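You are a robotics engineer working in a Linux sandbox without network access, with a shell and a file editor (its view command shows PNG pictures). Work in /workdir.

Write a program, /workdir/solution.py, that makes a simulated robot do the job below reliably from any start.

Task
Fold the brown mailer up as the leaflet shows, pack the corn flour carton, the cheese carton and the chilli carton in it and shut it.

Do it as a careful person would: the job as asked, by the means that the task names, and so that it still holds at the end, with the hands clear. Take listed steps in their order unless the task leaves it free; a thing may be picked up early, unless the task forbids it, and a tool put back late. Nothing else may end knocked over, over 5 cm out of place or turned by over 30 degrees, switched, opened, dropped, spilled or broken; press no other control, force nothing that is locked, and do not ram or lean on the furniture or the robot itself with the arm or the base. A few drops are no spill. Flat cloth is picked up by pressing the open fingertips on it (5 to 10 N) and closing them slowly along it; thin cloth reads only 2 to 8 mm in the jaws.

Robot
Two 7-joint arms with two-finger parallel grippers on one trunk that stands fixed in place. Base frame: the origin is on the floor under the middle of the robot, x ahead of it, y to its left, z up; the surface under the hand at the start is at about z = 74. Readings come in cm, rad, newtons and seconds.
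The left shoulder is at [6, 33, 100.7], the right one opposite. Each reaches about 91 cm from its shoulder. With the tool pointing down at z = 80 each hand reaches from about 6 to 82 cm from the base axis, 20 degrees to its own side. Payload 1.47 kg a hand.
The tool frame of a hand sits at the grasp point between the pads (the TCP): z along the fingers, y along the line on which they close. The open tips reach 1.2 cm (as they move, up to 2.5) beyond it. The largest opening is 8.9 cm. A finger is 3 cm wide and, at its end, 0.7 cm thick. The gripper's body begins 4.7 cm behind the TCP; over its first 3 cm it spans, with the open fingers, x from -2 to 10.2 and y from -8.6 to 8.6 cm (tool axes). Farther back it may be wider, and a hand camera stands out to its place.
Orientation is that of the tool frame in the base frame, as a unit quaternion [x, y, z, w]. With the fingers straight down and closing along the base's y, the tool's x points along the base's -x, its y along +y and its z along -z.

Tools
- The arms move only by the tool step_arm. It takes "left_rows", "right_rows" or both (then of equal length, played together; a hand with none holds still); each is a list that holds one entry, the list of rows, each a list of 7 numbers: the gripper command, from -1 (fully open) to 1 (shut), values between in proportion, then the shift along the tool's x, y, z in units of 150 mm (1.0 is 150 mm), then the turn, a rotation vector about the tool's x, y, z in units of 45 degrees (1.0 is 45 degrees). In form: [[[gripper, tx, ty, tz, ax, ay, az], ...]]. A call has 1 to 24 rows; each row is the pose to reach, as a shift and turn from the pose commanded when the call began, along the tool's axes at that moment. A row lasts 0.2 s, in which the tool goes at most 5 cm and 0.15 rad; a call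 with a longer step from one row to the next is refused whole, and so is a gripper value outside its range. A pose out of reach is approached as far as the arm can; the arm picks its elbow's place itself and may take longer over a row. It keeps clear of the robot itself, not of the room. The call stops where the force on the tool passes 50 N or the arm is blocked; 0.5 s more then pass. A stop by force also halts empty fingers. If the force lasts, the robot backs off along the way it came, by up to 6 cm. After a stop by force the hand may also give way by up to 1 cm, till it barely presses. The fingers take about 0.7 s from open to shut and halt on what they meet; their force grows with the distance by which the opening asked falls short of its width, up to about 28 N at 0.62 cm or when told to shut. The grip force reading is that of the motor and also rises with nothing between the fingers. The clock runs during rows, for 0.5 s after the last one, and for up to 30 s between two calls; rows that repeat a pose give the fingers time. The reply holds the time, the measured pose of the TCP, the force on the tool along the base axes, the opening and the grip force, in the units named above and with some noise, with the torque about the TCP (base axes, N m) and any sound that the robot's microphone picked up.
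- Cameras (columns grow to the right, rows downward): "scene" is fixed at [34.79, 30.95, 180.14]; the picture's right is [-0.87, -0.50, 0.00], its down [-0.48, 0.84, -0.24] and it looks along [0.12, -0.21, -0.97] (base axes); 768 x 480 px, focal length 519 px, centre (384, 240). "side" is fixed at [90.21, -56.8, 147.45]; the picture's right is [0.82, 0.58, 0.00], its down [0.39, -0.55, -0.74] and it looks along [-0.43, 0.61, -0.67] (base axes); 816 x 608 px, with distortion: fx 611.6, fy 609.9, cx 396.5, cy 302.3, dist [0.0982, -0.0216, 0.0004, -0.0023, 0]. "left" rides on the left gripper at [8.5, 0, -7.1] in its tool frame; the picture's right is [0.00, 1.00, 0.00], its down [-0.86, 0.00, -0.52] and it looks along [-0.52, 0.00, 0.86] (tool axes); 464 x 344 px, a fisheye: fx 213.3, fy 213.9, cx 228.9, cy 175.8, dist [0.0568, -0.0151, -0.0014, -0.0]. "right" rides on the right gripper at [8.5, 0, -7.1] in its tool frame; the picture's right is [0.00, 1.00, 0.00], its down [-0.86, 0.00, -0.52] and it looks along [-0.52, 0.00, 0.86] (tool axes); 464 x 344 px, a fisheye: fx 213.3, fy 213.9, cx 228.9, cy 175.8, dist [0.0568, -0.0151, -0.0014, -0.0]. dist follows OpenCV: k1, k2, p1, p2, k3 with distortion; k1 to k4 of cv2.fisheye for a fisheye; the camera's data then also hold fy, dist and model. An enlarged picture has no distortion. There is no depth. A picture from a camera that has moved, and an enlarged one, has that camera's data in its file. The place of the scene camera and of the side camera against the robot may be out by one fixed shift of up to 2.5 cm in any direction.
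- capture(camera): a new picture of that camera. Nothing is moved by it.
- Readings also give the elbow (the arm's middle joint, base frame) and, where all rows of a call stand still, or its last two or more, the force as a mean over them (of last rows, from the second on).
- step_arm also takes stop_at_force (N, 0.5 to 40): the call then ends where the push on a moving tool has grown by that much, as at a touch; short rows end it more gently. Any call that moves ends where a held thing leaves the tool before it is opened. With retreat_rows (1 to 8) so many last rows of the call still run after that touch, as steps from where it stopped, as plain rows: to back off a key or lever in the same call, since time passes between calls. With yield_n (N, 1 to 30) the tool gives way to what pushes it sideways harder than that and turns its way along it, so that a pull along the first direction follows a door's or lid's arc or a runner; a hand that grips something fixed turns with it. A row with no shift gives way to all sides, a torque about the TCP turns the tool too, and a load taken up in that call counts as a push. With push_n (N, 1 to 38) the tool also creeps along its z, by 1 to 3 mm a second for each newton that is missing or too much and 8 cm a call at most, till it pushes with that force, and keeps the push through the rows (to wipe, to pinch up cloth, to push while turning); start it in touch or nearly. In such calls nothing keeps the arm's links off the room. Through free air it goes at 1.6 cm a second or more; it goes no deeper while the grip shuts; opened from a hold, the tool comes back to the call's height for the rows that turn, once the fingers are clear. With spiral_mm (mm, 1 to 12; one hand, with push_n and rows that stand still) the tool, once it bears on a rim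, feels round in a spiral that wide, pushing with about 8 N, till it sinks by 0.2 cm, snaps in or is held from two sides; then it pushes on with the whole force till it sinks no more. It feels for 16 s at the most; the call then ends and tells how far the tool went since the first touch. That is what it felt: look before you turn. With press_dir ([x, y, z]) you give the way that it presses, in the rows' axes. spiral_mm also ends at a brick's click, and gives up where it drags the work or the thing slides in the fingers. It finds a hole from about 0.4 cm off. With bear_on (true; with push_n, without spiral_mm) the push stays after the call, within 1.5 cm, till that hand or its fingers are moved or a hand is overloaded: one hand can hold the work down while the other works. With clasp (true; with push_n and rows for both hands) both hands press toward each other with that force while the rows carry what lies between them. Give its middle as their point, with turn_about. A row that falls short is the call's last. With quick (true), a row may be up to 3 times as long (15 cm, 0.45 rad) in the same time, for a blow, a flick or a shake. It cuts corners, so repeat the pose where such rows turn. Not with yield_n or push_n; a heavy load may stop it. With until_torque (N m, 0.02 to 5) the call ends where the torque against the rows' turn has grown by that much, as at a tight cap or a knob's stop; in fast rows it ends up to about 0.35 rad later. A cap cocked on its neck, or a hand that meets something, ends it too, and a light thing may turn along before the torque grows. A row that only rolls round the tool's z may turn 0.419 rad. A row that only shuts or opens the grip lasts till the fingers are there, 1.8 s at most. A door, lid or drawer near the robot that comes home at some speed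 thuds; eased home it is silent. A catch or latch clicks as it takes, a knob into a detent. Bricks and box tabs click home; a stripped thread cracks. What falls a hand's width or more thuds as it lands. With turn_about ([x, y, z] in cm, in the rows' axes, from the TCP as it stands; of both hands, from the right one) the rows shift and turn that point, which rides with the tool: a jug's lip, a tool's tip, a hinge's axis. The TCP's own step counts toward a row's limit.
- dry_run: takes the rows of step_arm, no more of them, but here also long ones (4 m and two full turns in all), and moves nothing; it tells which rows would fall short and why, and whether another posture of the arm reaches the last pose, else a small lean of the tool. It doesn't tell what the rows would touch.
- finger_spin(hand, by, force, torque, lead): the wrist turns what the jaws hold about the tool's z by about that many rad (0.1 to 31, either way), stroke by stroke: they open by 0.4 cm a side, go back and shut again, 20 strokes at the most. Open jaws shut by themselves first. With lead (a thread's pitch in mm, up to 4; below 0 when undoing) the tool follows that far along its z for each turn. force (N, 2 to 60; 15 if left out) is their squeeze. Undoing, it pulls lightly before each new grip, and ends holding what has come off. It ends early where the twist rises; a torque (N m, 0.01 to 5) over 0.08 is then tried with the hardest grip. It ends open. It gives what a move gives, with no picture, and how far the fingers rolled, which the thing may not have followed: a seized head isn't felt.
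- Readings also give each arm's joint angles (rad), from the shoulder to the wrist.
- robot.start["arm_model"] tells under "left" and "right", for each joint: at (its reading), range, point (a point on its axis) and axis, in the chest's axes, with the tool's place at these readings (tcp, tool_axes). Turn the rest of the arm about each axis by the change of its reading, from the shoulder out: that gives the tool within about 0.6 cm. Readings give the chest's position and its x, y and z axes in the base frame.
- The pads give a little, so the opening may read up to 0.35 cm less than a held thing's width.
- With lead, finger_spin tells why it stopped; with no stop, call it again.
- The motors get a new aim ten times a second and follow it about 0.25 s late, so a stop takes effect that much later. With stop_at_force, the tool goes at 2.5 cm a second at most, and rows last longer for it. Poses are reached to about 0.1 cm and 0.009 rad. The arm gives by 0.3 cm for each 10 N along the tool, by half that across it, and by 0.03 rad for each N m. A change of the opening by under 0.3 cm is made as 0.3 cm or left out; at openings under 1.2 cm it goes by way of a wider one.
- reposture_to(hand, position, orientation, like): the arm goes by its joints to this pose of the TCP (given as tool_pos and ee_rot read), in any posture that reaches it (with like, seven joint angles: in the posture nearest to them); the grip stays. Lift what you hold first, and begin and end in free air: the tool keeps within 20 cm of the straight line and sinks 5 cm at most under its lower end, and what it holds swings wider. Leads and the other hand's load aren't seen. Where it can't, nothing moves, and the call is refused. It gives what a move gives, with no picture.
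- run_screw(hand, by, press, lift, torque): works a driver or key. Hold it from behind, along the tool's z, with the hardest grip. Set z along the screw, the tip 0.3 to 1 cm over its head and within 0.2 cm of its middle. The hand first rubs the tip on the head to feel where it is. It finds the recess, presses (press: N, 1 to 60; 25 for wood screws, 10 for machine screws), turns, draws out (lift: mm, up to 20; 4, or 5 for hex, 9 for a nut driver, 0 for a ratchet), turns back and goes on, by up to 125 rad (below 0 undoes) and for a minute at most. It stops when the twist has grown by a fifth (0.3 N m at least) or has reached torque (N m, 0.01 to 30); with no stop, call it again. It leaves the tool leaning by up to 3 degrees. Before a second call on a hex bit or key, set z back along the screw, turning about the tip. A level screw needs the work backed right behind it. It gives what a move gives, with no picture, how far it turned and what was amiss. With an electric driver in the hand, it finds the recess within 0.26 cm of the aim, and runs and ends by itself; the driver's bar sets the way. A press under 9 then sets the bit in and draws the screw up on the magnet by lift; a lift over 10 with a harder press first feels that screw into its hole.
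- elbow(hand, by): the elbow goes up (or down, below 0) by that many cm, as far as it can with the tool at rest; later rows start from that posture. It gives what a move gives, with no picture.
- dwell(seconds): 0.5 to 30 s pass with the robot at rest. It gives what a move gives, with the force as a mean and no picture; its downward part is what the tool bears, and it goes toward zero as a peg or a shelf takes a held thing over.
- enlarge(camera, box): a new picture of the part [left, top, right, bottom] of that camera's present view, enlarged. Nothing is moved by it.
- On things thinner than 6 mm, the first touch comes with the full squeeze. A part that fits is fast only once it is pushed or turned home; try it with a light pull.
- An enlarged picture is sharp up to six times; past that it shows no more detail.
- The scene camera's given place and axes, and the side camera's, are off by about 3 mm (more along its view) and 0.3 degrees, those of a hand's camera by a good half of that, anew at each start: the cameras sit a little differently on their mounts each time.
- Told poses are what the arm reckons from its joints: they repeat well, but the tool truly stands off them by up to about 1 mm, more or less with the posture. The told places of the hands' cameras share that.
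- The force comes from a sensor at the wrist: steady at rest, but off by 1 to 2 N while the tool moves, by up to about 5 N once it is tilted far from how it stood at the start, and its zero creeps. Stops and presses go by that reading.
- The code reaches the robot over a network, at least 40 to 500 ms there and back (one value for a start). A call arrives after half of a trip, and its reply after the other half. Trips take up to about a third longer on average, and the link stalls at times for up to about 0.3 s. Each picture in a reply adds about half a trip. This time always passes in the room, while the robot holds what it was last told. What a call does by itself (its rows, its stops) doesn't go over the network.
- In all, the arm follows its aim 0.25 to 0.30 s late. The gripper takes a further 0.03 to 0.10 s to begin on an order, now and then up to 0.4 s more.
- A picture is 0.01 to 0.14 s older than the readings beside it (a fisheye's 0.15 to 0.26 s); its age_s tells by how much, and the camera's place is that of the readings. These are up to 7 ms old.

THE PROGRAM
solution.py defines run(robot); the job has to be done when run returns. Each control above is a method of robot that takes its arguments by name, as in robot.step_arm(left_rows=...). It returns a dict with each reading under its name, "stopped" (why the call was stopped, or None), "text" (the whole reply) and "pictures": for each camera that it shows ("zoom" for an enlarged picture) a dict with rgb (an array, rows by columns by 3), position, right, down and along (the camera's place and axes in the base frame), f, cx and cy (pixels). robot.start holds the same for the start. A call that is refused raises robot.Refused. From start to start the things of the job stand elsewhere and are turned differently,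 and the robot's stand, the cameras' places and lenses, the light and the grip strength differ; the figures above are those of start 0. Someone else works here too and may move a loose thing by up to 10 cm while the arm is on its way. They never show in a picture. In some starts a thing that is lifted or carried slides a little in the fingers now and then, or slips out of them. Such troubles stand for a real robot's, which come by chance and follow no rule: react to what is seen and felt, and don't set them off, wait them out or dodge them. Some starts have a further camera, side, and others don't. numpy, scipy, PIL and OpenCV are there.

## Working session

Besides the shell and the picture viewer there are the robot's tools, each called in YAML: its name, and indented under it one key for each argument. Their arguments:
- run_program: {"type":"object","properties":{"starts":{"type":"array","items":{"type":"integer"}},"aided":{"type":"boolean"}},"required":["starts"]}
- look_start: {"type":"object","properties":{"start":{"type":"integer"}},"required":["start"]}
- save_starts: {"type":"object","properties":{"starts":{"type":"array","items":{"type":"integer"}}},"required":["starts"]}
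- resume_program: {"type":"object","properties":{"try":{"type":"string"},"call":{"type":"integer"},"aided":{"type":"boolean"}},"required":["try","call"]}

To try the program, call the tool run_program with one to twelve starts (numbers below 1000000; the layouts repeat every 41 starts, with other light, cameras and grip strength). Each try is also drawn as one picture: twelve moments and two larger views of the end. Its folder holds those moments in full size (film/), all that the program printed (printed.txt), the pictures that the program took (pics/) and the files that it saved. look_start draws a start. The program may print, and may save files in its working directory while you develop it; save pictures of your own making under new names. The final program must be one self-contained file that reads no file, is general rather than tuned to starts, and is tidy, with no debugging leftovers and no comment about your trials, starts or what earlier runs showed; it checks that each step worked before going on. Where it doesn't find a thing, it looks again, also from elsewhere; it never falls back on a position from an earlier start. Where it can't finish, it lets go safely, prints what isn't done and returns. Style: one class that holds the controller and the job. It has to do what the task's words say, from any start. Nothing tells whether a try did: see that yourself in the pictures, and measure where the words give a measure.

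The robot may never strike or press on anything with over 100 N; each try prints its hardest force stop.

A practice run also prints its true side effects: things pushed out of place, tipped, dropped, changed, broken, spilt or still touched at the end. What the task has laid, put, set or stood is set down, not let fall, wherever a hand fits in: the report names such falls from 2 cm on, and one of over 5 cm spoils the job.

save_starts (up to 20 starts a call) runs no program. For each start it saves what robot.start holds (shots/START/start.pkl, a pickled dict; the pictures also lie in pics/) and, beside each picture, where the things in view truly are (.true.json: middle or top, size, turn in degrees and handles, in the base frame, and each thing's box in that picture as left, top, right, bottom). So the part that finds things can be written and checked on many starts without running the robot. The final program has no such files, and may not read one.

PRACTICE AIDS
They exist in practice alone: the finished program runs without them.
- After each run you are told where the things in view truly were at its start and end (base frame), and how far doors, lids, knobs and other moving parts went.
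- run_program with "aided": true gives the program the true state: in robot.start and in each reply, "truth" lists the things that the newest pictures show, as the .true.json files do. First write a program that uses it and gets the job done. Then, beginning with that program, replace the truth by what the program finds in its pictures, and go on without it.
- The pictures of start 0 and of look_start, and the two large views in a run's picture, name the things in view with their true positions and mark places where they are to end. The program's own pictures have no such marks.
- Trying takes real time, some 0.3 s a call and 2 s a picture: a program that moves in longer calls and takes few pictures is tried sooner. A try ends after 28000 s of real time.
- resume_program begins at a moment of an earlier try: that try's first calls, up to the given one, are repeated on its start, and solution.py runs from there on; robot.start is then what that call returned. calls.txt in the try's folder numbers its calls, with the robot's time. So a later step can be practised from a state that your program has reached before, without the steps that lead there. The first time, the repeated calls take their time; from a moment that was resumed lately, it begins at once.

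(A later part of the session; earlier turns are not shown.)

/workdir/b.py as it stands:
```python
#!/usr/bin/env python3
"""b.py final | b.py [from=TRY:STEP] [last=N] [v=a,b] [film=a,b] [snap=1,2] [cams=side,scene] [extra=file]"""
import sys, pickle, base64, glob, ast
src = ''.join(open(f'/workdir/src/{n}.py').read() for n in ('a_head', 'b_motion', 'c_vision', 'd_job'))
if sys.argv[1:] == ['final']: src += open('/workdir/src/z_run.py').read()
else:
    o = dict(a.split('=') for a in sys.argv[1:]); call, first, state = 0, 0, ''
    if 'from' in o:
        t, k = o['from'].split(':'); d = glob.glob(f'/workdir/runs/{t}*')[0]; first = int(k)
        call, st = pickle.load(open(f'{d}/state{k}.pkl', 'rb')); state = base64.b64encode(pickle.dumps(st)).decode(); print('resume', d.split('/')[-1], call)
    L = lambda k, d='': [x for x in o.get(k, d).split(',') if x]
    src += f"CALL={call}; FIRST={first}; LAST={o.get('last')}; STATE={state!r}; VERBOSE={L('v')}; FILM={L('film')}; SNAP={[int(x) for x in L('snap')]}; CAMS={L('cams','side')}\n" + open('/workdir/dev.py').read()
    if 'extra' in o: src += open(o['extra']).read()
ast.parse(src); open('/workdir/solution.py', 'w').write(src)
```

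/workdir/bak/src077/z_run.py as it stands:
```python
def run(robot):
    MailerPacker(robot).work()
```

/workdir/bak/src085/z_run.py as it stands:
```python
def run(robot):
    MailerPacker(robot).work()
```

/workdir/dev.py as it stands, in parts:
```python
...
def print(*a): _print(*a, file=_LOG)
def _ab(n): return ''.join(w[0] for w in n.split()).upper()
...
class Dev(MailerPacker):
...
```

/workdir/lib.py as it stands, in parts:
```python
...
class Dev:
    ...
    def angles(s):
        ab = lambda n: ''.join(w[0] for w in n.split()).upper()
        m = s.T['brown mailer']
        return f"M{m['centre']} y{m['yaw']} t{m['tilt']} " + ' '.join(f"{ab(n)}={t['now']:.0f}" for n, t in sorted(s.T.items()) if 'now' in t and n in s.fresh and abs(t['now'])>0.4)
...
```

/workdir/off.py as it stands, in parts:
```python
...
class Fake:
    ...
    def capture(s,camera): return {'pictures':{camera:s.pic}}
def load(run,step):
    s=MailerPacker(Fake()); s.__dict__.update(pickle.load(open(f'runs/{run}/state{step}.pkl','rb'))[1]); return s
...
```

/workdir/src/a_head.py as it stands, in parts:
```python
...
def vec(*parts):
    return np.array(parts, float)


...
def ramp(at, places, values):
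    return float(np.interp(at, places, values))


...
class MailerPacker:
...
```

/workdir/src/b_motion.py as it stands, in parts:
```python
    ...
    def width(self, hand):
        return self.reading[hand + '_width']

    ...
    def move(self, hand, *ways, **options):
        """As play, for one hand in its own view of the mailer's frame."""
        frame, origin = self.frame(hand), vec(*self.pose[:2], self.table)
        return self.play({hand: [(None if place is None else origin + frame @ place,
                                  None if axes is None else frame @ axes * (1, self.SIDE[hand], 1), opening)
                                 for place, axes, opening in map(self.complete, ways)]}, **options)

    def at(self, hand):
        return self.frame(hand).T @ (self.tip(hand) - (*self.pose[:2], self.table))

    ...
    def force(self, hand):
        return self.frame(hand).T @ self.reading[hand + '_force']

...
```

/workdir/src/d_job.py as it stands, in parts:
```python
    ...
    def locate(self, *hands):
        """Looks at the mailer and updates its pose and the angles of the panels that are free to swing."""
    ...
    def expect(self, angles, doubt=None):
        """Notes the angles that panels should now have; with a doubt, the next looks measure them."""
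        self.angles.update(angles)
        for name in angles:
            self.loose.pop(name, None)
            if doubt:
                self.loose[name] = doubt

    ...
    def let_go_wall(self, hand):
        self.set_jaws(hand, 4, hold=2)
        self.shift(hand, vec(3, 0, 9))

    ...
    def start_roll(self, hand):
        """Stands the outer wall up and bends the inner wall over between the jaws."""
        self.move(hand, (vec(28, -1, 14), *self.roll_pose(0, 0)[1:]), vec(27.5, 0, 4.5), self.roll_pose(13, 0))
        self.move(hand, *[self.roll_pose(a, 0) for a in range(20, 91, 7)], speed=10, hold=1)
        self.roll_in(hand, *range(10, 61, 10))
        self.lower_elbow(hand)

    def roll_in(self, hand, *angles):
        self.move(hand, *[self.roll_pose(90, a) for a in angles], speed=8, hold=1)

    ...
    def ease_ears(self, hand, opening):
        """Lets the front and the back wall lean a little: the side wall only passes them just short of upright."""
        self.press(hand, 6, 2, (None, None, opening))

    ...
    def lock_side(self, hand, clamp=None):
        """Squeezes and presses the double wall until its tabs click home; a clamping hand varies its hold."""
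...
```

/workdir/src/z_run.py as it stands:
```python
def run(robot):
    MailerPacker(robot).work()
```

```bash
cd /workdir && cat > mkstate.py <<'E'
import pickle, sys, numpy as np
d, step, call, x, y, yaw = sys.argv[1], int(sys.argv[2]), int(sys.argv[3]), *map(float, sys.argv[4:7])
_, st = pickle.load(open(f'runs/086_start3/state{step}.pkl', 'rb'))
st['pose'] = np.array([x, y, yaw]); st['grey'] = {}
pickle.dump((call, st), open(f'runs/{d}/state{step}.pkl', 'wb'))
E
python3 mkstate.py 087_start21 9 172 45 -3.4 -91; python3 mkstate.py 087_start22 9 178 45.2 -2.8 -92
cat > x16.py <<'E'
def st(s, tag):
    s.robot.fresh = {}
    want = ['left outer wall', 'left front ear', 'left back ear', 'front wall', 'back wall']
    for c in ('left', 'side', 'scene'):
        if c == 'side' and s.noside: continue
        try: s.robot.capture(camera=c)
        except Exception: s.noside = True
    f = s.robot.fresh; e = 'left'
    print(f"{tag} #{s.robot.n}: o:{s.at(e)} F{s.force(e)} w{s.width(e)} c{s.clicks}", *[f"{_ab(n)}={f[n]['now']:.1f}" for n in want if n in f], 'M', f.get('brown mailer', {}).get('centre'))
Dev.noside = False
_press = MailerPacker.press; _first = MailerPacker.first_side; _let = MailerPacker.let_go_wall
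def press(s, h, *a, **k):
    if h == 'left' and sys._getframe(1).f_code.co_name == 'clamp_ears': st(s, 'over')
    _press(s, h, *a, **k)
    if h == 'left': st(s, sys._getframe(1).f_code.co_name)
def first(s, h):
    s.expect({'right outer': 50}, 10); s.locate('right'); s.expect({'right outer': s.angles['right outer']})
    _first(s, h); st(s, 'end'); s.expect({'left outer': 35}, 10); s.locate('left')
Dev.press = press; Dev.first_side = first
E
./b.py from=087_start21:9 last=10 extra=x16.py
```

```text
resume 087_start21 172
```

resume_program:
  try: "087_start21"
  call: 172
  aided: true

```text
start 21: the program ran to its end; ended at 590 s after 70 calls; force stops 0; side effects: none; picture: runs/088_start21/film.png
truly, at the start (base frame, cm): brown mailer middle [43.4, 8.5, 74.1], turned -95.0 degrees; corn flour carton middle [53.0, 48.7, 75.0], turned -103.0 degrees; brown mailer inside top [43.8, 8.4, 74.3], turned -95.0 degrees; cheese carton middle [41.3, -23.8, 74.9], turned 79.0 degrees; chilli carton middle [58.2, -18.0, 74.9], turned -39.0 degrees; brown mailer right inner wall middle [41.4, -12.6, 74.1], turned to 0.0 degrees (shut 90.0, open 0.0); brown mailer right wall top middle [41.7, -9.1, 74.1], turned to 0.0 degrees (shut 90.0, open 0.0); brown mailer right outer wall middle [42.1, -5.6, 74.1], turned to 0.0 degrees (shut 90.0, open 0.0); brown mailer left inner wall middle [45.4, 29.6, 74.1], turned to 0.0 degrees (shut 90.0, open 0.0); brown mailer left wall top middle [45.1, 26.1, 74.1], turned to 0.0 degrees (shut 90.0, open 0.0); brown mailer right back ear middle [51.6, -5.7, 74.1], turned to 0.0 degrees (shut 90.0, open 0.0); brown mailer left outer wall middle [44.7, 22.5, 74.1], turned to 0.0 degrees (shut 90.0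, open 0.0); brown mailer left front ear middle [35.2, 22.7, 74.1], turned to -0.0 degrees (shut 90.0, open 0.0); brown mailer right front ear middle [32.7, -3.9, 74.1], turned to -0.0 degrees (shut 90.0, open 0.0); brown mailer left back ear middle [54.2, 20.9, 74.1], turned to 0.0 degrees (shut 90.0, open 0.0); brown mailer right lid wing middle [61.4, -5.4, 74.1], turned to 0.0 degrees (shut 90.0, open 0.0)
truly, at the end (base frame, cm): brown mailer middle [46.1, -3.3, 74.1], turned -88.0 degrees; corn flour carton middle [53.0, 48.7, 75.0], turned -103.0 degrees; brown mailer inside top [46.5, -3.3, 74.3], turned -88.0 degrees; cheese carton middle [41.2, -39.0, 74.9], turned 160.0 degrees; chilli carton middle [59.2, -39.1, 74.9], turned -20.0 degrees; brown mailer right inner wall middle [46.5, -13.4, 77.5], turned to 90.0 degrees (shut 90.0, open 0.0); brown mailer right outer wall middle [46.5, -14.1, 77.4], turned to 89.6 degrees (shut 90.0, open 0.0); brown mailer right wall top middle [46.5, -13.8, 80.7], turned to 89.4 degrees (shut 90.0, open 0.0); brown mailer right back ear middle [50.2, -13.6, 77.4], turned to 89.5 degrees (shut 90.0, open 0.0); brown mailer right lid wing middle [53.6, -15.1, 87.0], turned to 1.3 degrees (shut 90.0, open 0.0); brown mailer front wall middle [39.7, -3.5, 77.4], turned to 90.0 degrees (shut 90.0, open 0.0); brown mailer back wall middle [52.6, -3.0, 77.4], turned to 87.7 degrees (shut 90.0, open 0.0); brown mailer lid middle [53.1, -3.0, 86.9], turned to -1.5 degrees (shut 90.0, open 0.0); brown mailer left inner wall middle [45.3, 15.9, 80.4], turned to 1.2 degrees (shut 90.0, open 0.0); brown mailer left lid wing middle [52.7, 9.1, 87.0], turned to -1.0 degrees (shut 90.0, open 0.0); brown mailer left front ear middle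 [42.1, 7.3, 77.3], turned to 85.7 degrees (shut 90.0, open 0.0)
truly, parts that move: brown mailer right inner wall turns from 90 (shut) to 0 (open) degrees: 0 at the start, -0.1 to 109.1 on the way, 90 at the end; brown mailer right wall top turns from 90 (shut) to 0 (open) degrees: 0 at the start, 0 to 98.3 on the way, 89.4 at the end; brown mailer right outer wall turns from 90 (shut) to 0 (open) degrees: 0 at the start, 0 to 96.3 on the way, 89.6 at the end; brown mailer left inner wall turns from 90 (shut) to 0 (open) degrees: 0 at the start, 0 to 6.3 on the way, 1.2 at the end; brown mailer left wall top turns from 90 (shut) to 0 (open) degrees: 0 at the start, -0.2 to 7.1 on the way, 1.2 at the end; brown mailer right back ear turns from 90 (shut) to 0 (open) degrees: 0 at the start, -5.1 to 155.6 on the way, 89.5 at the end; brown mailer left outer wall turns from 90 (shut) to 0 (open) degrees: 0 at the start, 0 to 91.1 on the way, 36.1 at the end; brown mailer left front ear turns from 90 (shut) to 0 (open) degrees: -0 at the start, -1.2 to 172 on the way, 85.7 at the end
```

```bash
cd /workdir && cat runs/088*/log.txt | cut -c1-200
```

```text
9 rolling the right side wall #172 t=0 real=0
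  loc#173 err -0.3,-0.3,0 sh0.95 L~-1 B~66 RO~44 | M45.8,-3.1,-87 BW=66 FW=75 LBE=84 LFE=90 LOW=43 RFE=87
over #183: o:[10.8  0.6  6.6] F[0.4 0.  0.4] w8.88 c0 LOW=42.9 LFE=89.9 LBE=84.0 M [45.8, -3.0, 74.1]
clamp_ears #187: o:[10.7  0.8  5.7] F[ 0.9 -0.2  4.7] w8.93 c0 LOW=42.9 LFE=89.9 LBE=85.0 M [45.8, -3.0, 74.1]
draw_ears #191: o:[10.4 -0.3  4.9] F[-0.  -3.2 10.8] w4.73 c0 LOW=42.9 LFE=95.3 LBE=87.7 M [45.8, -3.0, 74.1]
ease_ears #196: o:[10.5 -0.2  4.8] F[ 2.2 -2.3  8.6] w5.21 c0 LOW=42.8 LFE=92.8 LBE=86.2 M [45.9, -2.9, 74.1]
ease_ears #201: o:[10.5 -0.2  4.7] F[ 0.9 -0.6  7. ] w5.57 c0 LOW=42.8 LFE=91.8 LBE=86.1 M [45.9, -2.9, 74.1]
ease_ears #206: o:[10.5 -0.3  4.7] F[-0.1 -1.1  6.1] w6.07 c0 LOW=42.7 LFE=91.1 LBE=85.9 M [45.9, -2.9, 74.1]
ease_ears #211: o:[10.5 -0.4  4.6] F[ 0.3 -3.7  7.6] w6.6 c0 LOW=42.7 LFE=90.7 LBE=85.9 M [46.0, -2.9, 74.1]
ease_ears #216: o:[10.5 -0.2  4.5] F[ 1.  -0.6  5.2] w7.01 c0 LOW=42.7 LFE=90.0 LBE=85.1 M [46.0, -3.0, 74.1]
ease_ears #221: o:[10.5 -0.2  4.5] F[ 0.1 -0.5  5.7] w7.39 c0 LOW=42.6 LFE=89.8 LBE=84.6 M [46.1, -3.0, 74.1]
   #230 seat_tabs:1010 l:[10.5 -0.2  4.5] F[-0.1 -0.   6.2] w7.37 r:[10.3  0.1  1.4] F[ 0.9 -2.2 10.1] w1.37 ['heard: click, click']
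end #241: o:[26. -3. 22.] F[0.5 0.  0.8] w0.0 c2 FW=90.0 BW=87.7 M [46.1, -3.3, 74.1]
  loc#242 err 0.0,0.0,1 sh0.99 L~-4 LO~37 | M46.1,-3.3,-88 BW=88 FW=90 RBE=90 RFE=90 RIW=90 ROW=90 RWT=89
DONE #242 t=587 real=219
```

```bash
cd /workdir && ls runs/087_start21/film runs/087_start22/film; python3 - <<'E'
from PIL import Image
import glob
fs=sorted(glob.glob('runs/087_start21/film/*'))[-4:]+sorted(glob.glob('runs/087_start22/film/*'))[-4:]
print([(f,Image.open(f).size) for f in fs])
E
```

```text
runs/087_start21/film:
00_0s.png
01_28s.png
02_54s.png
03_86s.png
04_113s.png
05_142s.png
06_181s.png
07_225s.png
08_287s.png
09_376s.png
10_506s.png
11_621s.png

runs/087_start22/film:
00_0s.png
01_25s.png
02_50s.png
03_76s.png
04_106s.png
05_133s.png
06_169s.png
07_213s.png
08_265s.png
09_333s.png
10_428s.png
11_522s.png
[('runs/087_start21/film/08_287s.png', (640, 400)), ('runs/087_start21/film/09_376s.png', (640, 400)), ('runs/087_start21/film/10_506s.png', (640, 400)), ('runs/087_start21/film/11_621s.png', (640, 400)), ('runs/087_start22/film/08_265s.png', (640, 400)), ('runs/087_start22/film/09_333s.png', (640, 400)), ('runs/087_start22/film/10_428s.png', (640, 400)), ('runs/087_start22/film/11_522s.png', (640, 400))]
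```

```bash
cd /workdir && python3 - <<'E'
from PIL import Image
fs=['runs/087_start21/film/10_506s.png','runs/087_start22/film/10_428s.png','runs/087_start21/film/11_621s.png','runs/087_start22/film/11_522s.png']
W=Image.new('RGB',(1600,1200))
for k,f in enumerate(fs):
    W.paste(Image.open(f).crop((220,130,480,325)).resize((800,600),Image.LANCZOS),(k%2*800,k//2*600))
W.save('v/a.png')
E
```

```text
(no output)
```

View /workdir/v/a.png

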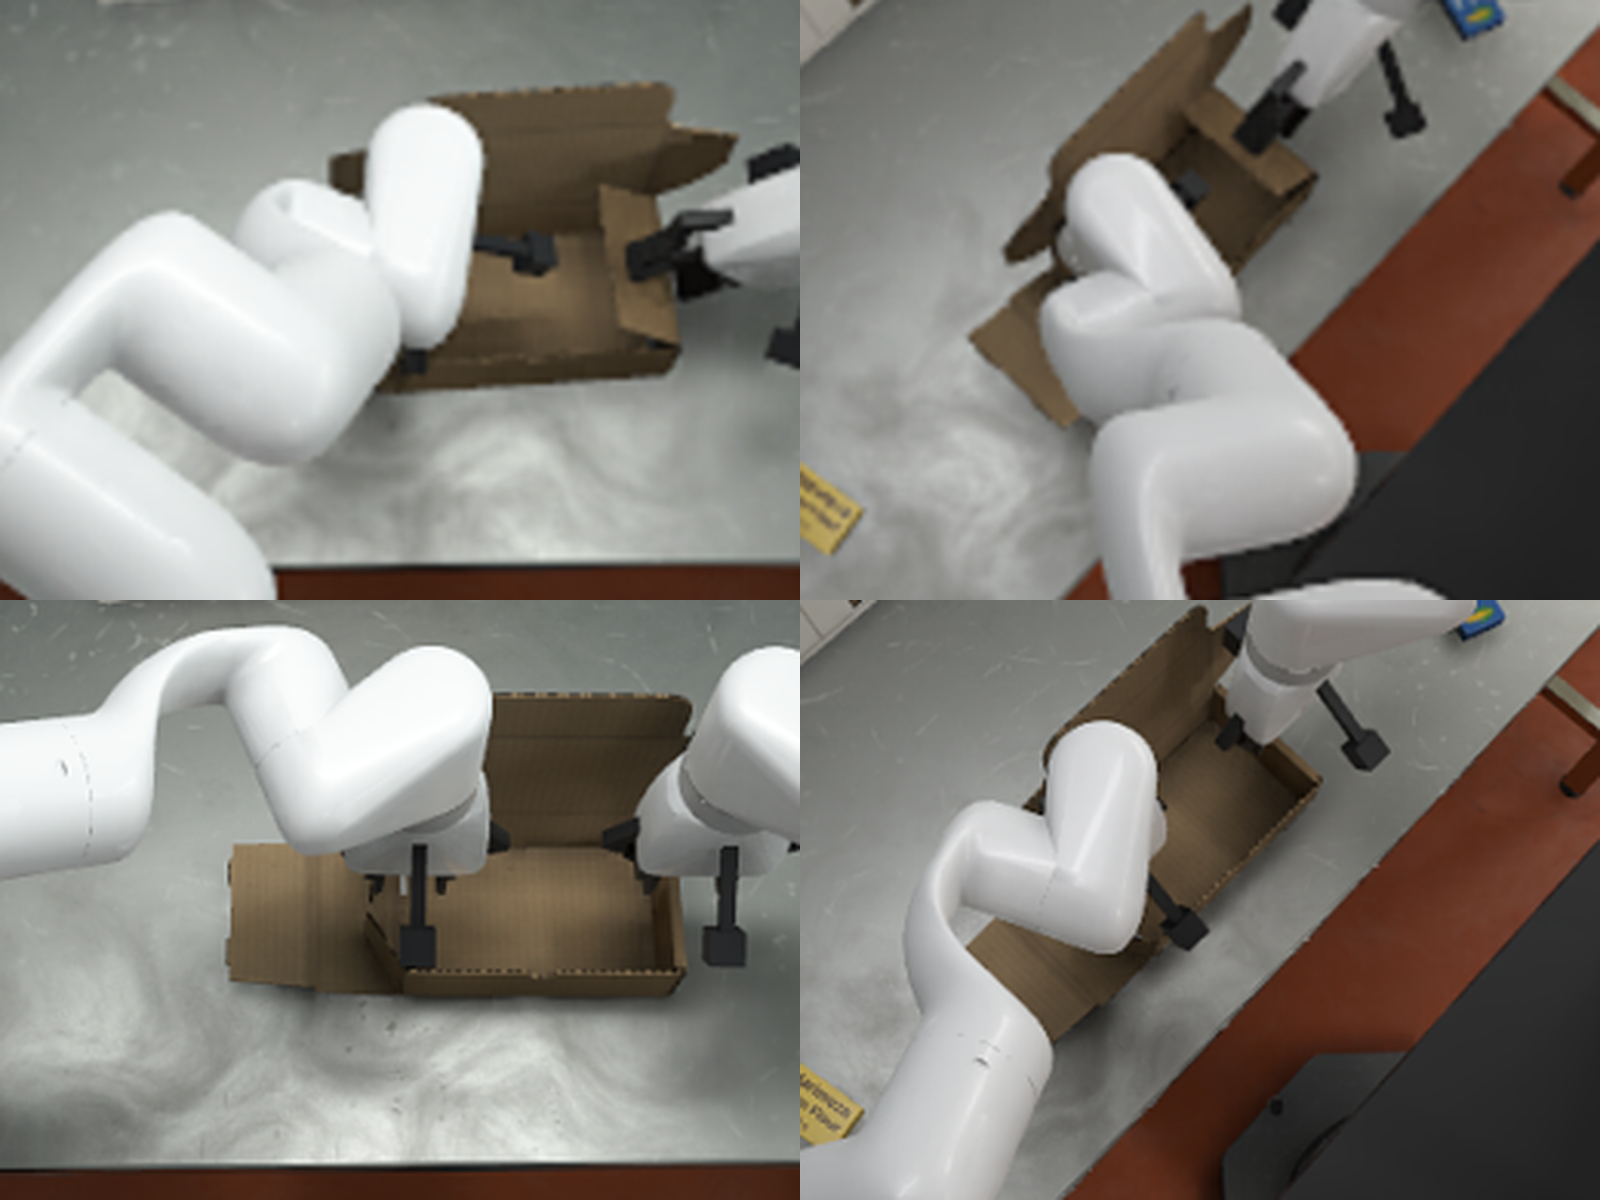

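```bash
cd /workdir && python3 - <<'E'
import pickle
c,st=pickle.load(open('runs/088_start21/state9.pkl','rb'))
import numpy as np
st['pose']=np.array([45.5,-3.4,-87.2]); st['jaws']={'left':4.4,'right':6.4}
pickle.dump((183,st),open('runs/087_start21/state9.pkl','wb'))
E
cat > x17.py <<'E'
exec(open('/dev/null').read()) if False else None
E
sed -n 1,10p x16.py > x17.py; cat >> x17.py <<'E'
def first(s, h):
    st(s, 'start'); print(s.reading['text'][-400:])
    s.ease_ears('left', 4.85); print(s.reading['text'][-400:]); st(s, 'ease')
    s.roll_in(h, 97); s.ease_ears('left', 5.3); st(s, 'ease')
Dev.first_side = first
E
./b.py from=087_start21:9 last=10 extra=x17.py v=ease_ears
```

```text
resume 087_start21 183
```

resume_program:
  try: "087_start21"
  call: 183
  aided: true

```text
start 21: the program ran to its end; ended at 524 s after 12 calls; force stops 0; side effects: tb box left back ear is still touched; tb box right inner is still touched; tb box left front ear is still touched; picture: runs/089_start21/film.png
truly, at the start (base frame, cm): brown mailer middle [43.4, 8.5, 74.1], turned -95.0 degrees; corn flour carton middle [53.0, 48.7, 75.0], turned -103.0 degrees; brown mailer inside top [43.8, 8.4, 74.3], turned -95.0 degrees; cheese carton middle [41.3, -23.8, 74.9], turned 79.0 degrees; chilli carton middle [58.2, -18.0, 74.9], turned -39.0 degrees; brown mailer right inner wall middle [41.4, -12.6, 74.1], turned to 0.0 degrees (shut 90.0, open 0.0); brown mailer right wall top middle [41.7, -9.1, 74.1], turned to 0.0 degrees (shut 90.0, open 0.0); brown mailer right outer wall middle [42.1, -5.6, 74.1], turned to 0.0 degrees (shut 90.0, open 0.0); brown mailer left inner wall middle [45.4, 29.6, 74.1], turned to 0.0 degrees (shut 90.0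, open 0.0); brown mailer left wall top middle [45.1, 26.1, 74.1], turned to 0.0 degrees (shut 90.0, open 0.0); brown mailer right back ear middle [51.6, -5.7, 74.1], turned to 0.0 degrees (shut 90.0, open 0.0); brown mailer left outer wall middle [44.7, 22.5, 74.1], turned to 0.0 degrees (shut 90.0, open 0.0); brown mailer left front ear middle [35.2, 22.7, 74.1], turned to -0.0 degrees (shut 90.0, open 0.0); brown mailer right front ear middle [32.7, -3.9, 74.1], turned to -0.0 degrees (shut 90.0, open 0.0); brown mailer left back ear middle [54.2, 20.9, 74.1], turned to 0.0 degrees (shut 90.0, open 0.0); brown mailer right lid wing middle [61.4, -5.4, 74.1], turned to 0.0 degrees (shut 90.0, open 0.0)
truly, at the end (base frame, cm): brown mailer middle [46.1, -2.8, 74.1], turned -88.0 degrees; corn flour carton middle [53.0, 48.7, 75.0], turned -103.0 degrees; brown mailer inside top [46.5, -2.8, 74.3], turned -88.0 degrees; cheese carton middle [41.2, -39.0, 74.9], turned 160.0 degrees; chilli carton middle [59.2, -39.1, 74.9], turned -20.0 degrees; brown mailer right wall top middle [46.5, -13.3, 80.7], turned to 78.8 degrees (shut 90.0, open 0.0); brown mailer right inner wall middle [46.3, -9.8, 80.8], turned to 10.8 degrees (shut 90.0, open 0.0); brown mailer left front ear middle [42.1, 7.3, 77.4], turned to 94.1 degrees (shut 90.0, open 0.0); brown mailer right outer wall middle [46.5, -13.6, 77.4], turned to 90.4 degrees (shut 90.0, open 0.0); brown mailer right front ear middle [42.8, -13.4, 77.4], turned to 90.0 degrees (shut 90.0, open 0.0); brown mailer left outer wall middle [45.7, 10.6, 76.1], turned to 36.1 degrees (shut 90.0, open 0.0); brown mailer left back ear middle [49.7, 8.2, 77.6], turned to 81.4 degrees (shut 90.0, open 0.0); brown mailer left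 wall top middle [45.6, 13.5, 78.2], turned to 1.2 degrees (shut 90.0, open 0.0); brown mailer left inner wall middle [45.6, 16.3, 80.4], turned to 1.3 degrees (shut 90.0, open 0.0); brown mailer right lid wing middle [54.3, -14.7, 86.9], turned to 1.3 degrees (shut 90.0, open 0.0); brown mailer front wall middle [39.6, -3.0, 77.4], turned to 87.2 degrees (shut 90.0, open 0.0)
truly, parts that move: brown mailer right inner wall turns from 90 (shut) to 0 (open) degrees: 0 at the start, 0 to 14.6 on the way, 10.8 at the end; brown mailer right wall top turns from 90 (shut) to 0 (open) degrees: 0 at the start, 0 to 78.8 on the way, 78.8 at the end; brown mailer right outer wall turns from 90 (shut) to 0 (open) degrees: 0 at the start, 0 to 96.7 on the way, 90.4 at the end; brown mailer left inner wall turns from 90 (shut) to 0 (open) degrees: 0 at the start, 0 to 1.3 on the way, 1.3 at the end; brown mailer left wall top turns from 90 (shut) to 0 (open) degrees: 0 at the start, 0 to 1.3 on the way, 1.2 at the end; brown mailer right back ear turns from 90 (shut) to 0 (open) degrees: 0 at the start, 0 to 108.1 on the way, 90 at the end; brown mailer left outer wall turns from 90 (shut) to 0 (open) degrees: 0 at the start, 0 to 43 on the way, 36.1 at the end; brown mailer left front ear turns from 90 (shut) to 0 (open) degrees: -0 at the start, -0 to 95.8 on the way, 94.1 at the end
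```

```bash
cd /workdir && cat runs/089*/log.txt | cut -c1-200; ls runs/089*/pics
```

```text
9 rolling the right side wall #183 t=0 real=0
start #186: o:[10.3 -0.1  2.7] F[-0.5  1.7 10. ] w5.69 c0 LOW=36.1 LFE=95.7 LBE=85.0 M [45.9, -2.8, 74.1]
-0.011]
right_force: [-0.3, 0.2, 1.9]
right_torque: [0.13, -0.12, -0.02]
right_width: 6.29
right_gripper_force: 1.0
right_joint angles: [1.93, -1.126, -1.778, 2.403, -0.843, 0.611, -2.475]
right_elbow: [20.28, -56.39, 112.29]
right joints allow a turn about the tool's z of: [6.283, -0.698]
chest position: [-0.01, -0.01, 100.72]
chest axes: [[1.0, 0.0, 0.0001], [0.0, 1.0, 0.0], [-0.0001, 0.0, 1.0]]
   #187 ease_ears:987 l:[10.4 -0.3  3.2] F[-0.3 -0.5  7. ] w5.28 
]
right_mean force: [-0.82, 0.07, 1.57]
right_torque: [0.13, -0.09, 0.01]
right_width: 6.29
right_gripper_force: 0.5
right_joint angles: [1.93, -1.126, -1.778, 2.403, -0.843, 0.611, -2.475]
right_elbow: [20.28, -56.39, 112.29]
left joints allow a turn about the tool's z of: [2.094, -4.712]
chest position: [-0.01, -0.01, 100.72]
chest axes: [[1.0, 0.0, 0.0001], [0.0, 1.0, 0.0], [-0.0001, 0.0, 1.0]]
ease #190: o:[10.4 -0.3  3.2] F[-0.3 -0.5  7. ] w5.28 c0 LOW=36.1 LFE=94.5 LBE=83.4 M [45.9, -2.8, 74.1]
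   #192 ease_ears:987 l:[10.4 -0.3  3.2] F[ 0.9 -1.1  6.8] w5.69 
ease #195: o:[10.4 -0.3  3.2] F[ 0.9 -1.1  6.8] w5.69 c0 LOW=36.1 LFE=94.1 LBE=81.4 M [46.1, -2.8, 74.1]
DONE #195 t=522 real=27
228_left.json
228_left.png
229_side.json
229_side.png
230_scene.json
230_scene.png
232_left.json
232_left.png
233_side.json
233_side.png
234_scene.json
234_scene.png
237_left.json
237_left.png
238_side.json
238_side.png
239_scene.json
239_scene.png
```

```bash
cd /workdir && ls runs/088*/pics | grep left.png | tr '\n' ' '; python3 - <<'E'
from PIL import Image
import glob
a=sorted(glob.glob('runs/088*/pics/*left.png')); b=sorted(glob.glob('runs/089*/pics/*left.png'))
fs=[a[0],a[1],a[2],a[5],b[0],b[2]]
W=Image.new('RGB',(1680,1000))
for k,f in enumerate(fs):
    W.paste(Image.open(f).crop((90,90,370,340)).resize((560,500),Image.LANCZOS),(k%3*560,k//3*500))
W.save('v/a.png')
E
```

```text
223_left.png 227_left.png 232_left.png 237_left.png 242_left.png 247_left.png 252_left.png 257_left.png 262_left.png 283_left.png 286_left.png 
```

View /workdir/v/a.png

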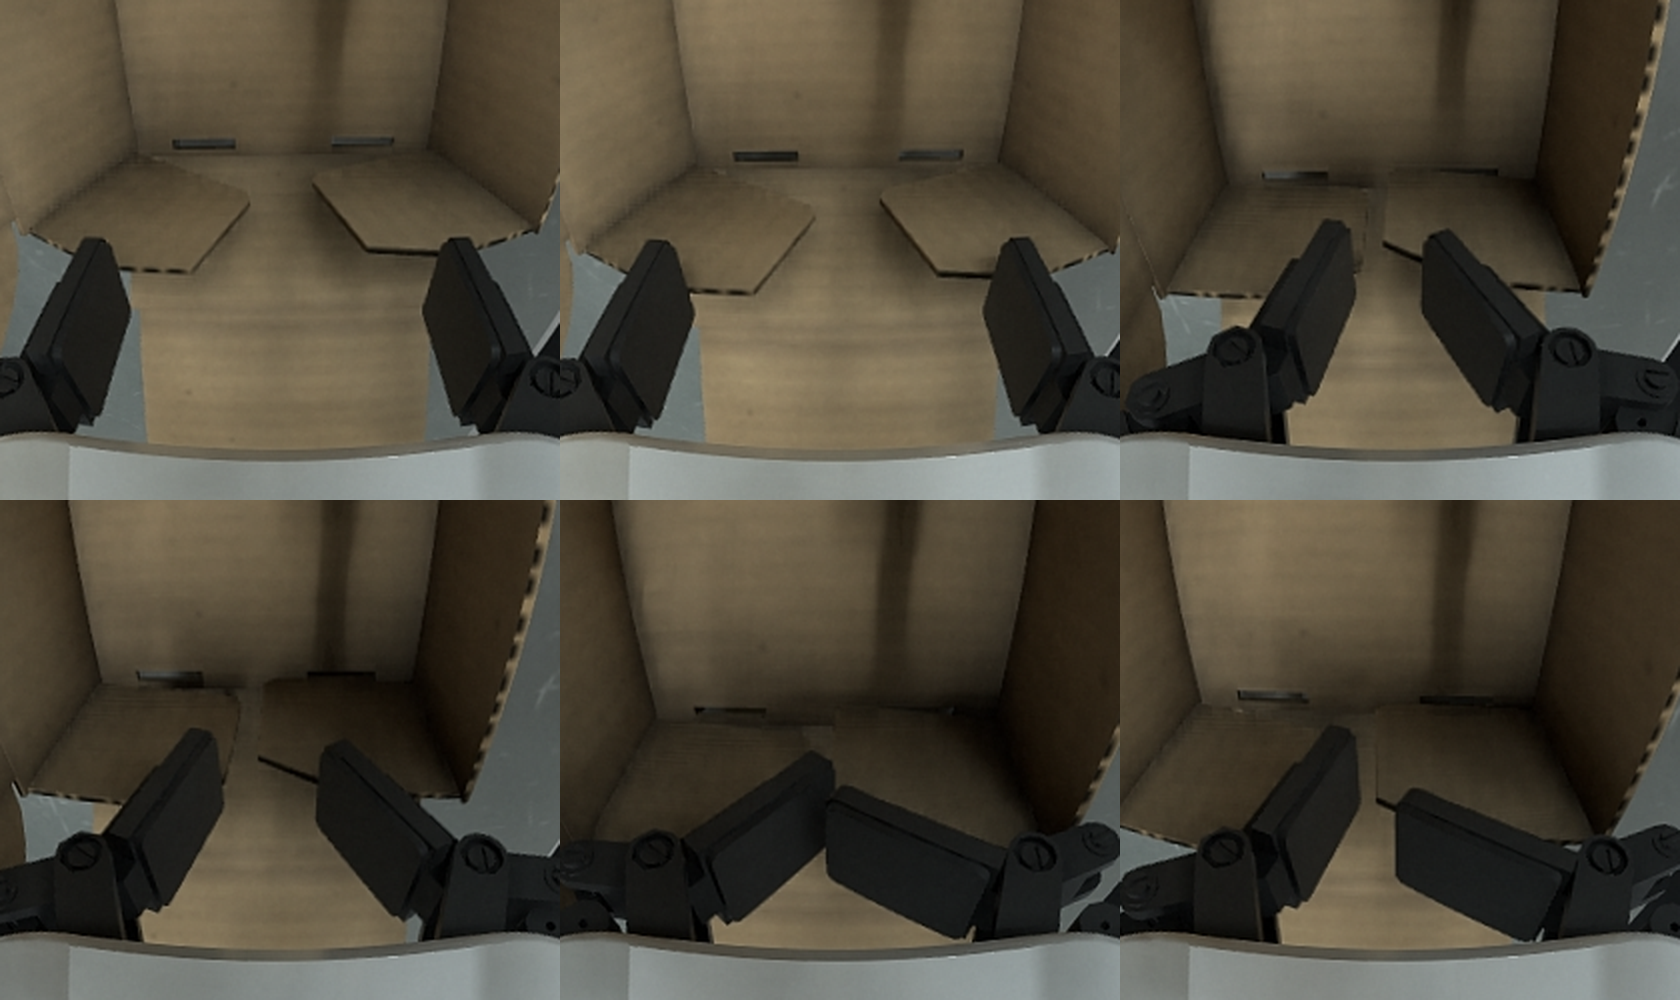

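```bash
cd /workdir && grep -h "draw_ears" runs/08[2-6]*/full.txt | cut -c1-70
python3 mkstate.py 087_start21 9 172 45 -3.4 -91
cat > xs.py <<'E'
def st(s, tag, cams=('left',)):
    s.robot.fresh = {}
    want = ['left outer wall', 'left front ear', 'left back ear', 'front wall', 'back wall', 'right wall top', 'right inner wall']
    for c in cams: s.robot.capture(camera=c)
    f = s.robot.fresh; e = 'left'
    d = np.linalg.norm(np.subtract(f['left front ear']['centre'], f['left back ear']['centre'])[:2]) if 'left front ear' in f and 'left back ear' in f else 0
    print(f"{tag} #{s.robot.n}: o:{s.at(e)} F{s.force(e)} w{s.width(e)} c{s.clicks} d={d:.2f}", *[f"{_ab(n)}={f[n]['now']:.1f}" for n in want if n in f])
def prelude(s):
    s.expect({'right outer': 50}, 10); s.locate('right'); s.expect({'right outer': s.angles['right outer']})
E
cat xs.py > x17.py; cat >> x17.py <<'E'
def first(s, h):
    prelude(s); o = 'left'
    s.start_roll(h); s.let_go_wall(o)
    s.move(o, (vec(10.8, -2, 12), s.ALONG, s.OPEN), vec(10.8, 0.6, 9), vec(10.8, 0.6, 6.6))
    s.press(o, 6, 6); st(s, 'rest'); z0 = s.at(o)[2]
    for w in np.linspace(8.4, 4.4, 9):
        z = ramp(w, (4.4, 8.9), (4.5, z0 - 0.2))
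        s.move(o, (vec(ramp(w, (6, 8.9), (10.5, 10.8)), ramp(w, (5.6, 8.9), (-0.15, 0.6)), z), None, w), hold=2); st(s, f'w{w:.1f}')
    st(s, 'done', ('right', 'scene'))
    s.roll_in(h, 70, 80, 88)
    for angle, opening in zip((97, 107, 115, 123, 131, 140), np.linspace(4.85, 7.1, 6)):
        s.move(o, (None, None, opening), hold=2)
        s.roll_in(h, angle); st(s, f'a{angle}')
    s.lock_side(h, o); st(s, 'locked')
Dev.first_side = first
E
./b.py from=087_start21:9 last=10 extra=x17.py v=squeeze_side
```

```text
   #178 draw_ears:983 l:[10.5 -0.2  6.1] F[0.9 0.1 5. ] w4.28  | l12[ 
   #178 draw_ears:983 l:[10.5 -0.2  6.1] F[0.9 0.1 5. ] w4.28  | l12[ 
   #177 draw_ears:983 l:[10.4 -0.   4.3] F[-0.4 -0.6 10.6] w4.64  | l1
   #197 draw_ears:983 l:[10.4 -0.   4.6] F[ 0.4  0.  10.9] w4.65  | l1
   #193 draw_ears:983 l:[10.4 -0.   4.4] F[-0.3 -2.  11.1] w4.65  | l1
   #156 draw_ears:983 l:[10.4 -0.1  4.5] F[-0.6 -0.  10.2] w4.59 r:[ 8
resume 087_start21 172
```

resume_program:
  try: "087_start21"
  call: 172
  aided: true

```text
start 21: the program ran to its end; ended at 538 s after 65 calls; force stops 0; side effects: tb box left front ear is still touched; tb box left back ear is still touched; tb box lid is still touched; tb box left dust is still touched; picture: runs/090_start21/film.png
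truly, at the start (base frame, cm): brown mailer middle [43.4, 8.5, 74.1], turned -95.0 degrees; corn flour carton middle [53.0, 48.7, 75.0], turned -103.0 degrees; brown mailer inside top [43.8, 8.4, 74.3], turned -95.0 degrees; cheese carton middle [41.3, -23.8, 74.9], turned 79.0 degrees; chilli carton middle [58.2, -18.0, 74.9], turned -39.0 degrees; brown mailer right inner wall middle [41.4, -12.6, 74.1], turned to 0.0 degrees (shut 90.0, open 0.0); brown mailer right wall top middle [41.7, -9.1, 74.1], turned to 0.0 degrees (shut 90.0, open 0.0); brown mailer right outer wall middle [42.1, -5.6, 74.1], turned to 0.0 degrees (shut 90.0, open 0.0); brown mailer left inner wall middle [45.4, 29.6, 74.1], turned to 0.0 degrees (shut 90.0, open 0.0); brown mailer left wall top middle [45.1, 26.1, 74.1], turned to 0.0 degrees (shut 90.0, open 0.0); brown mailer right back ear middle [51.6, -5.7, 74.1], turned to 0.0 degrees (shut 90.0, open 0.0); brown mailer left outer wall middle [44.7, 22.5, 74.1], turned to 0.0 degrees (shut 90.0, open 0.0); brown mailer left front ear middle [35.2, 22.7, 74.1], turned to -0.0 degrees (shut 90.0, open 0.0); brown mailer right front ear middle [32.7, -3.9, 74.1], turned to -0.0 degrees (shut 90.0, open 0.0); brown mailer left back ear middle [54.2, 20.9, 74.1], turned to 0.0 degrees (shut 90.0, open 0.0); brown mailer right lid wing middle [61.4, -5.4, 74.1], turned to 0.0 degrees (shut 90.0, open 0.0)
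truly, at the end (base frame, cm): brown mailer middle [46.1, -3.2, 74.1], turned -87.0 degrees; corn flour carton middle [53.0, 48.7, 75.0], turned -103.0 degrees; brown mailer inside top [46.5, -3.2, 74.3], turned -87.0 degrees; cheese carton middle [41.2, -39.0, 74.9], turned 160.0 degrees; chilli carton middle [59.2, -39.1, 74.9], turned -20.0 degrees; brown mailer right inner wall middle [46.6, -13.4, 77.4], turned to 88.9 degrees (shut 90.0, open 0.0); brown mailer right outer wall middle [46.7, -14.1, 77.4], turned to 89.6 degrees (shut 90.0, open 0.0); brown mailer right wall top middle [46.7, -13.8, 80.6], turned to 90.5 degrees (shut 90.0, open 0.0); brown mailer right front ear middle [43.0, -13.9, 77.4], turned to 89.5 degrees (shut 90.0, open 0.0); brown mailer right back ear middle [50.4, -13.5, 77.4], turned to 89.5 degrees (shut 90.0, open 0.0); brown mailer left front ear middle [41.8, 7.2, 77.4], turned to 86.3 degrees (shut 90.0, open 0.0); brown mailer left back ear middle [49.2, 7.9, 77.4], turned to 81.5 degrees (shut 90.0, open 0.0); brown mailer left outer wall middle [45.4, 10.1, 76.2], turned to 38.1 degrees (shut 90.0, open 0.0); brown mailer left wall top middle [45.2, 13.0, 78.4], turned to 1.1 degrees (shut 90.0, open 0.0); brown mailer left inner wall middle [45.1, 15.6, 80.7], turned to 1.2 degrees (shut 90.0, open 0.0); brown mailer left lid wing middle [52.9, 9.3, 87.0], turned to -0.4 degrees (shut 90.0, open 0.0)
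truly, parts that move: brown mailer right inner wall turns from 90 (shut) to 0 (open) degrees: 0 at the start, 0 to 109.4 on the way, 88.9 at the end; brown mailer right wall top turns from 90 (shut) to 0 (open) degrees: 0 at the start, 0 to 98.1 on the way, 90.5 at the end; brown mailer right outer wall turns from 90 (shut) to 0 (open) degrees: 0 at the start, 0 to 96.6 on the way, 89.6 at the end; brown mailer left inner wall turns from 90 (shut) to 0 (open) degrees: 0 at the start, 0 to 1.3 on the way, 1.2 at the end; brown mailer left wall top turns from 90 (shut) to 0 (open) degrees: 0 at the start, 0 to 1.3 on the way, 1.1 at the end; brown mailer right back ear turns from 90 (shut) to 0 (open) degrees: 0 at the start, 0 to 108.8 on the way, 89.5 at the end; brown mailer left outer wall turns from 90 (shut) to 0 (open) degrees: 0 at the start, 0 to 43 on the way, 38.1 at the end; brown mailer left front ear turns from 90 (shut) to 0 (open) degrees: -0 at the start, -0 to 96.2 on the way, 86.3 at the end
```

```bash
cd /workdir && cat runs/090*/log.txt | cut -c1-200; python3 - <<'E'
from PIL import Image
import glob
fs=sorted(glob.glob('runs/090*/pics/*left.png'))
W=Image.new('RGB',(1680,1000))
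for k,f in enumerate(fs[:24]):
    W.paste(Image.open(f).crop((90,120,370,340)).resize((280,220),Image.LANCZOS),(k%6*280,k//6*220))
W.crop((0,0,1680,660)).save('v/a.png')
E
```

```text
9 rolling the right side wall #172 t=0 real=0
  loc#173 err -0.3,-0.3,0 sh0.95 L~-1 B~66 RO~44 | M45.8,-3.1,-87 BW=66 FW=75 LBE=84 LFE=90 LOW=43 RFE=87
rest #182: o:[10.8  0.7  5.7] F[0.4 0.2 5.1] w8.93 c0 d=9.94 LOW=42.9 LFE=89.9 LBE=84.2 RWT=29.2 RIW=11.3
w8.4 #184: o:[10.7  0.5  5.4] F[-0.6 -0.2  7.1] w8.59 c0 d=9.24 LOW=42.9 LFE=91.4 LBE=86.3 RWT=31.0 RIW=11.3
w7.9 #186: o:[10.7  0.4  5.3] F[0.7 0.5 7. ] w8.09 c0 d=8.34 LOW=42.9 LFE=91.9 LBE=86.5 RWT=34.9 RIW=11.4
w7.4 #188: o:[10.6  0.3  5.2] F[1.  1.2 7. ] w7.63 c0 d=7.94 LOW=42.9 LFE=92.9 LBE=87.3 RWT=37.2 RIW=11.4
w6.9 #190: o:[10.6  0.1  5.1] F[0.6 0.8 8.2] w7.13 c0 d=7.74 LOW=42.9 LFE=94.2 LBE=88.3 RWT=38.3 RIW=11.4
w6.4 #192: o:[10.5  0.   5. ] F[1.  1.  7.7] w6.65 c0 d=7.54 LOW=42.9 LFE=94.9 LBE=88.6 RWT=39.7 RIW=11.3
w5.9 #194: o:[10.5 -0.1  4.8] F[0.4 0.8 7.3] w6.17 c0 d=7.24 LOW=42.9 LFE=94.9 LBE=88.8 RWT=40.1 RIW=11.3
w5.4 #196: o:[10.5 -0.1  4.7] F[0.8 0.1 9.3] w5.64 c0 d=7.14 LOW=42.9 LFE=95.1 LBE=88.5 RWT=40.3 RIW=11.2
w4.9 #198: o:[10.5 -0.1  4.6] F[ 1.3 -1.4 10.1] w5.11 c0 d=6.95 LOW=42.8 LFE=95.1 LBE=88.0 RWT=40.4 RIW=11.0
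w4.4 #200: o:[10.5 -0.1  4.5] F[ 2.8 -4.7 15.9] w4.75 c0 d=6.95 LOW=42.8 LFE=95.1 LBE=87.1 RWT=40.4 RIW=10.9
done #202: o:[10.5 -0.1  4.5] F[ 2.8 -4.7 15.9] w4.75 c0 d=6.95 LOW=42.8 LFE=95.1 LBE=87.1 RWT=40.4 RIW=10.9
a97 #206: o:[10.4 -0.1  5.3] F[ 0.4 -0.1  5.4] w5.09 c0 d=7.36 LOW=42.8 LFE=95.6 LBE=87.5 RWT=79.0 RIW=10.9
a107 #209: o:[10.4 -0.1  5.3] F[ 0.1 -0.5  3.9] w5.47 c0 d=7.55 LOW=42.8 LFE=95.9 LBE=87.5 RWT=87.1 RIW=11.8
a115 #212: o:[10.4 -0.1  5.3] F[ 0.3 -0.9  4.4] w5.95 c0 d=7.65 LOW=42.8 LFE=96.2 LBE=87.5 RWT=92.6 RIW=16.1
a123 #215: o:[10.4 -0.1  5.3] F[-0.1  0.4  2.7] w6.29 c0 d=7.65 LOW=42.8 LFE=95.6 LBE=86.9 RWT=94.8 RIW=22.4
a131 #218: o:[10.4 -0.1  5.3] F[ 0.1 -0.2  3.7] w6.72 c0 d=7.55 LOW=42.7 LFE=94.8 LBE=86.6 RWT=96.6 RIW=29.4
a140 #221: o:[10.4 -0.1  5.3] F[-0.1 -0.1  2.9] w7.15 c0 d=7.54 LOW=42.7 LFE=92.4 LBE=85.0 RWT=98.1 RIW=38.4
   #224 squeeze_side:996 l:[10.4 -0.1  5.3] F[-1.3 -0.2  4.7] w7.15 r:[10.5 -0.   1.5] F[-2.1  0.   3.3] w2.23 
   #225 squeeze_side:995 l:[10.4 -0.1  5.3] F[-0.9 -0.2  5. ] w7.15 r:[10.5 -0.   1.5] F[-0.8 -0.4  0.9] w2.88 
   #226 squeeze_side:996 l:[10.4 -0.1  5.3] F[-0.1 -0.3  5.1] w7.15 r:[10.5 -0.   1.5] F[ 3.4 -0.3  1.5] w1.92 
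   #227 squeeze_side:995 l:[10.4 -0.1  5.3] F[ 0.  -0.5  5.2] w7.15 r:[10.5 -0.   1.5] F[-1.  -0.   0.2] w2.52 
   #228 squeeze_side:996 l:[10.4 -0.1  5.3] F[ 0.2 -0.2  5.8] w7.2 r:[10.5 -0.   1.4] F[2.7 0.3 2.5] w0.91 
   #231 seat_tabs:1010 l:[10.4 -0.1  5.3] F[ 0.1 -0.3  4.9] w7.15 r:[10.2  0.2  1.3] F[ 0.3 -1.7  9.6] w1.32 ['heard: click, click']
locked #237: o:[10.4 -0.1  5.3] F[ 0.4 -0.4  4.7] w7.15 c2 d=7.43 LOW=38.1 LFE=86.3 LBE=81.5 RWT=90.5 RIW=88.9
DONE #237 t=538 real=147
```

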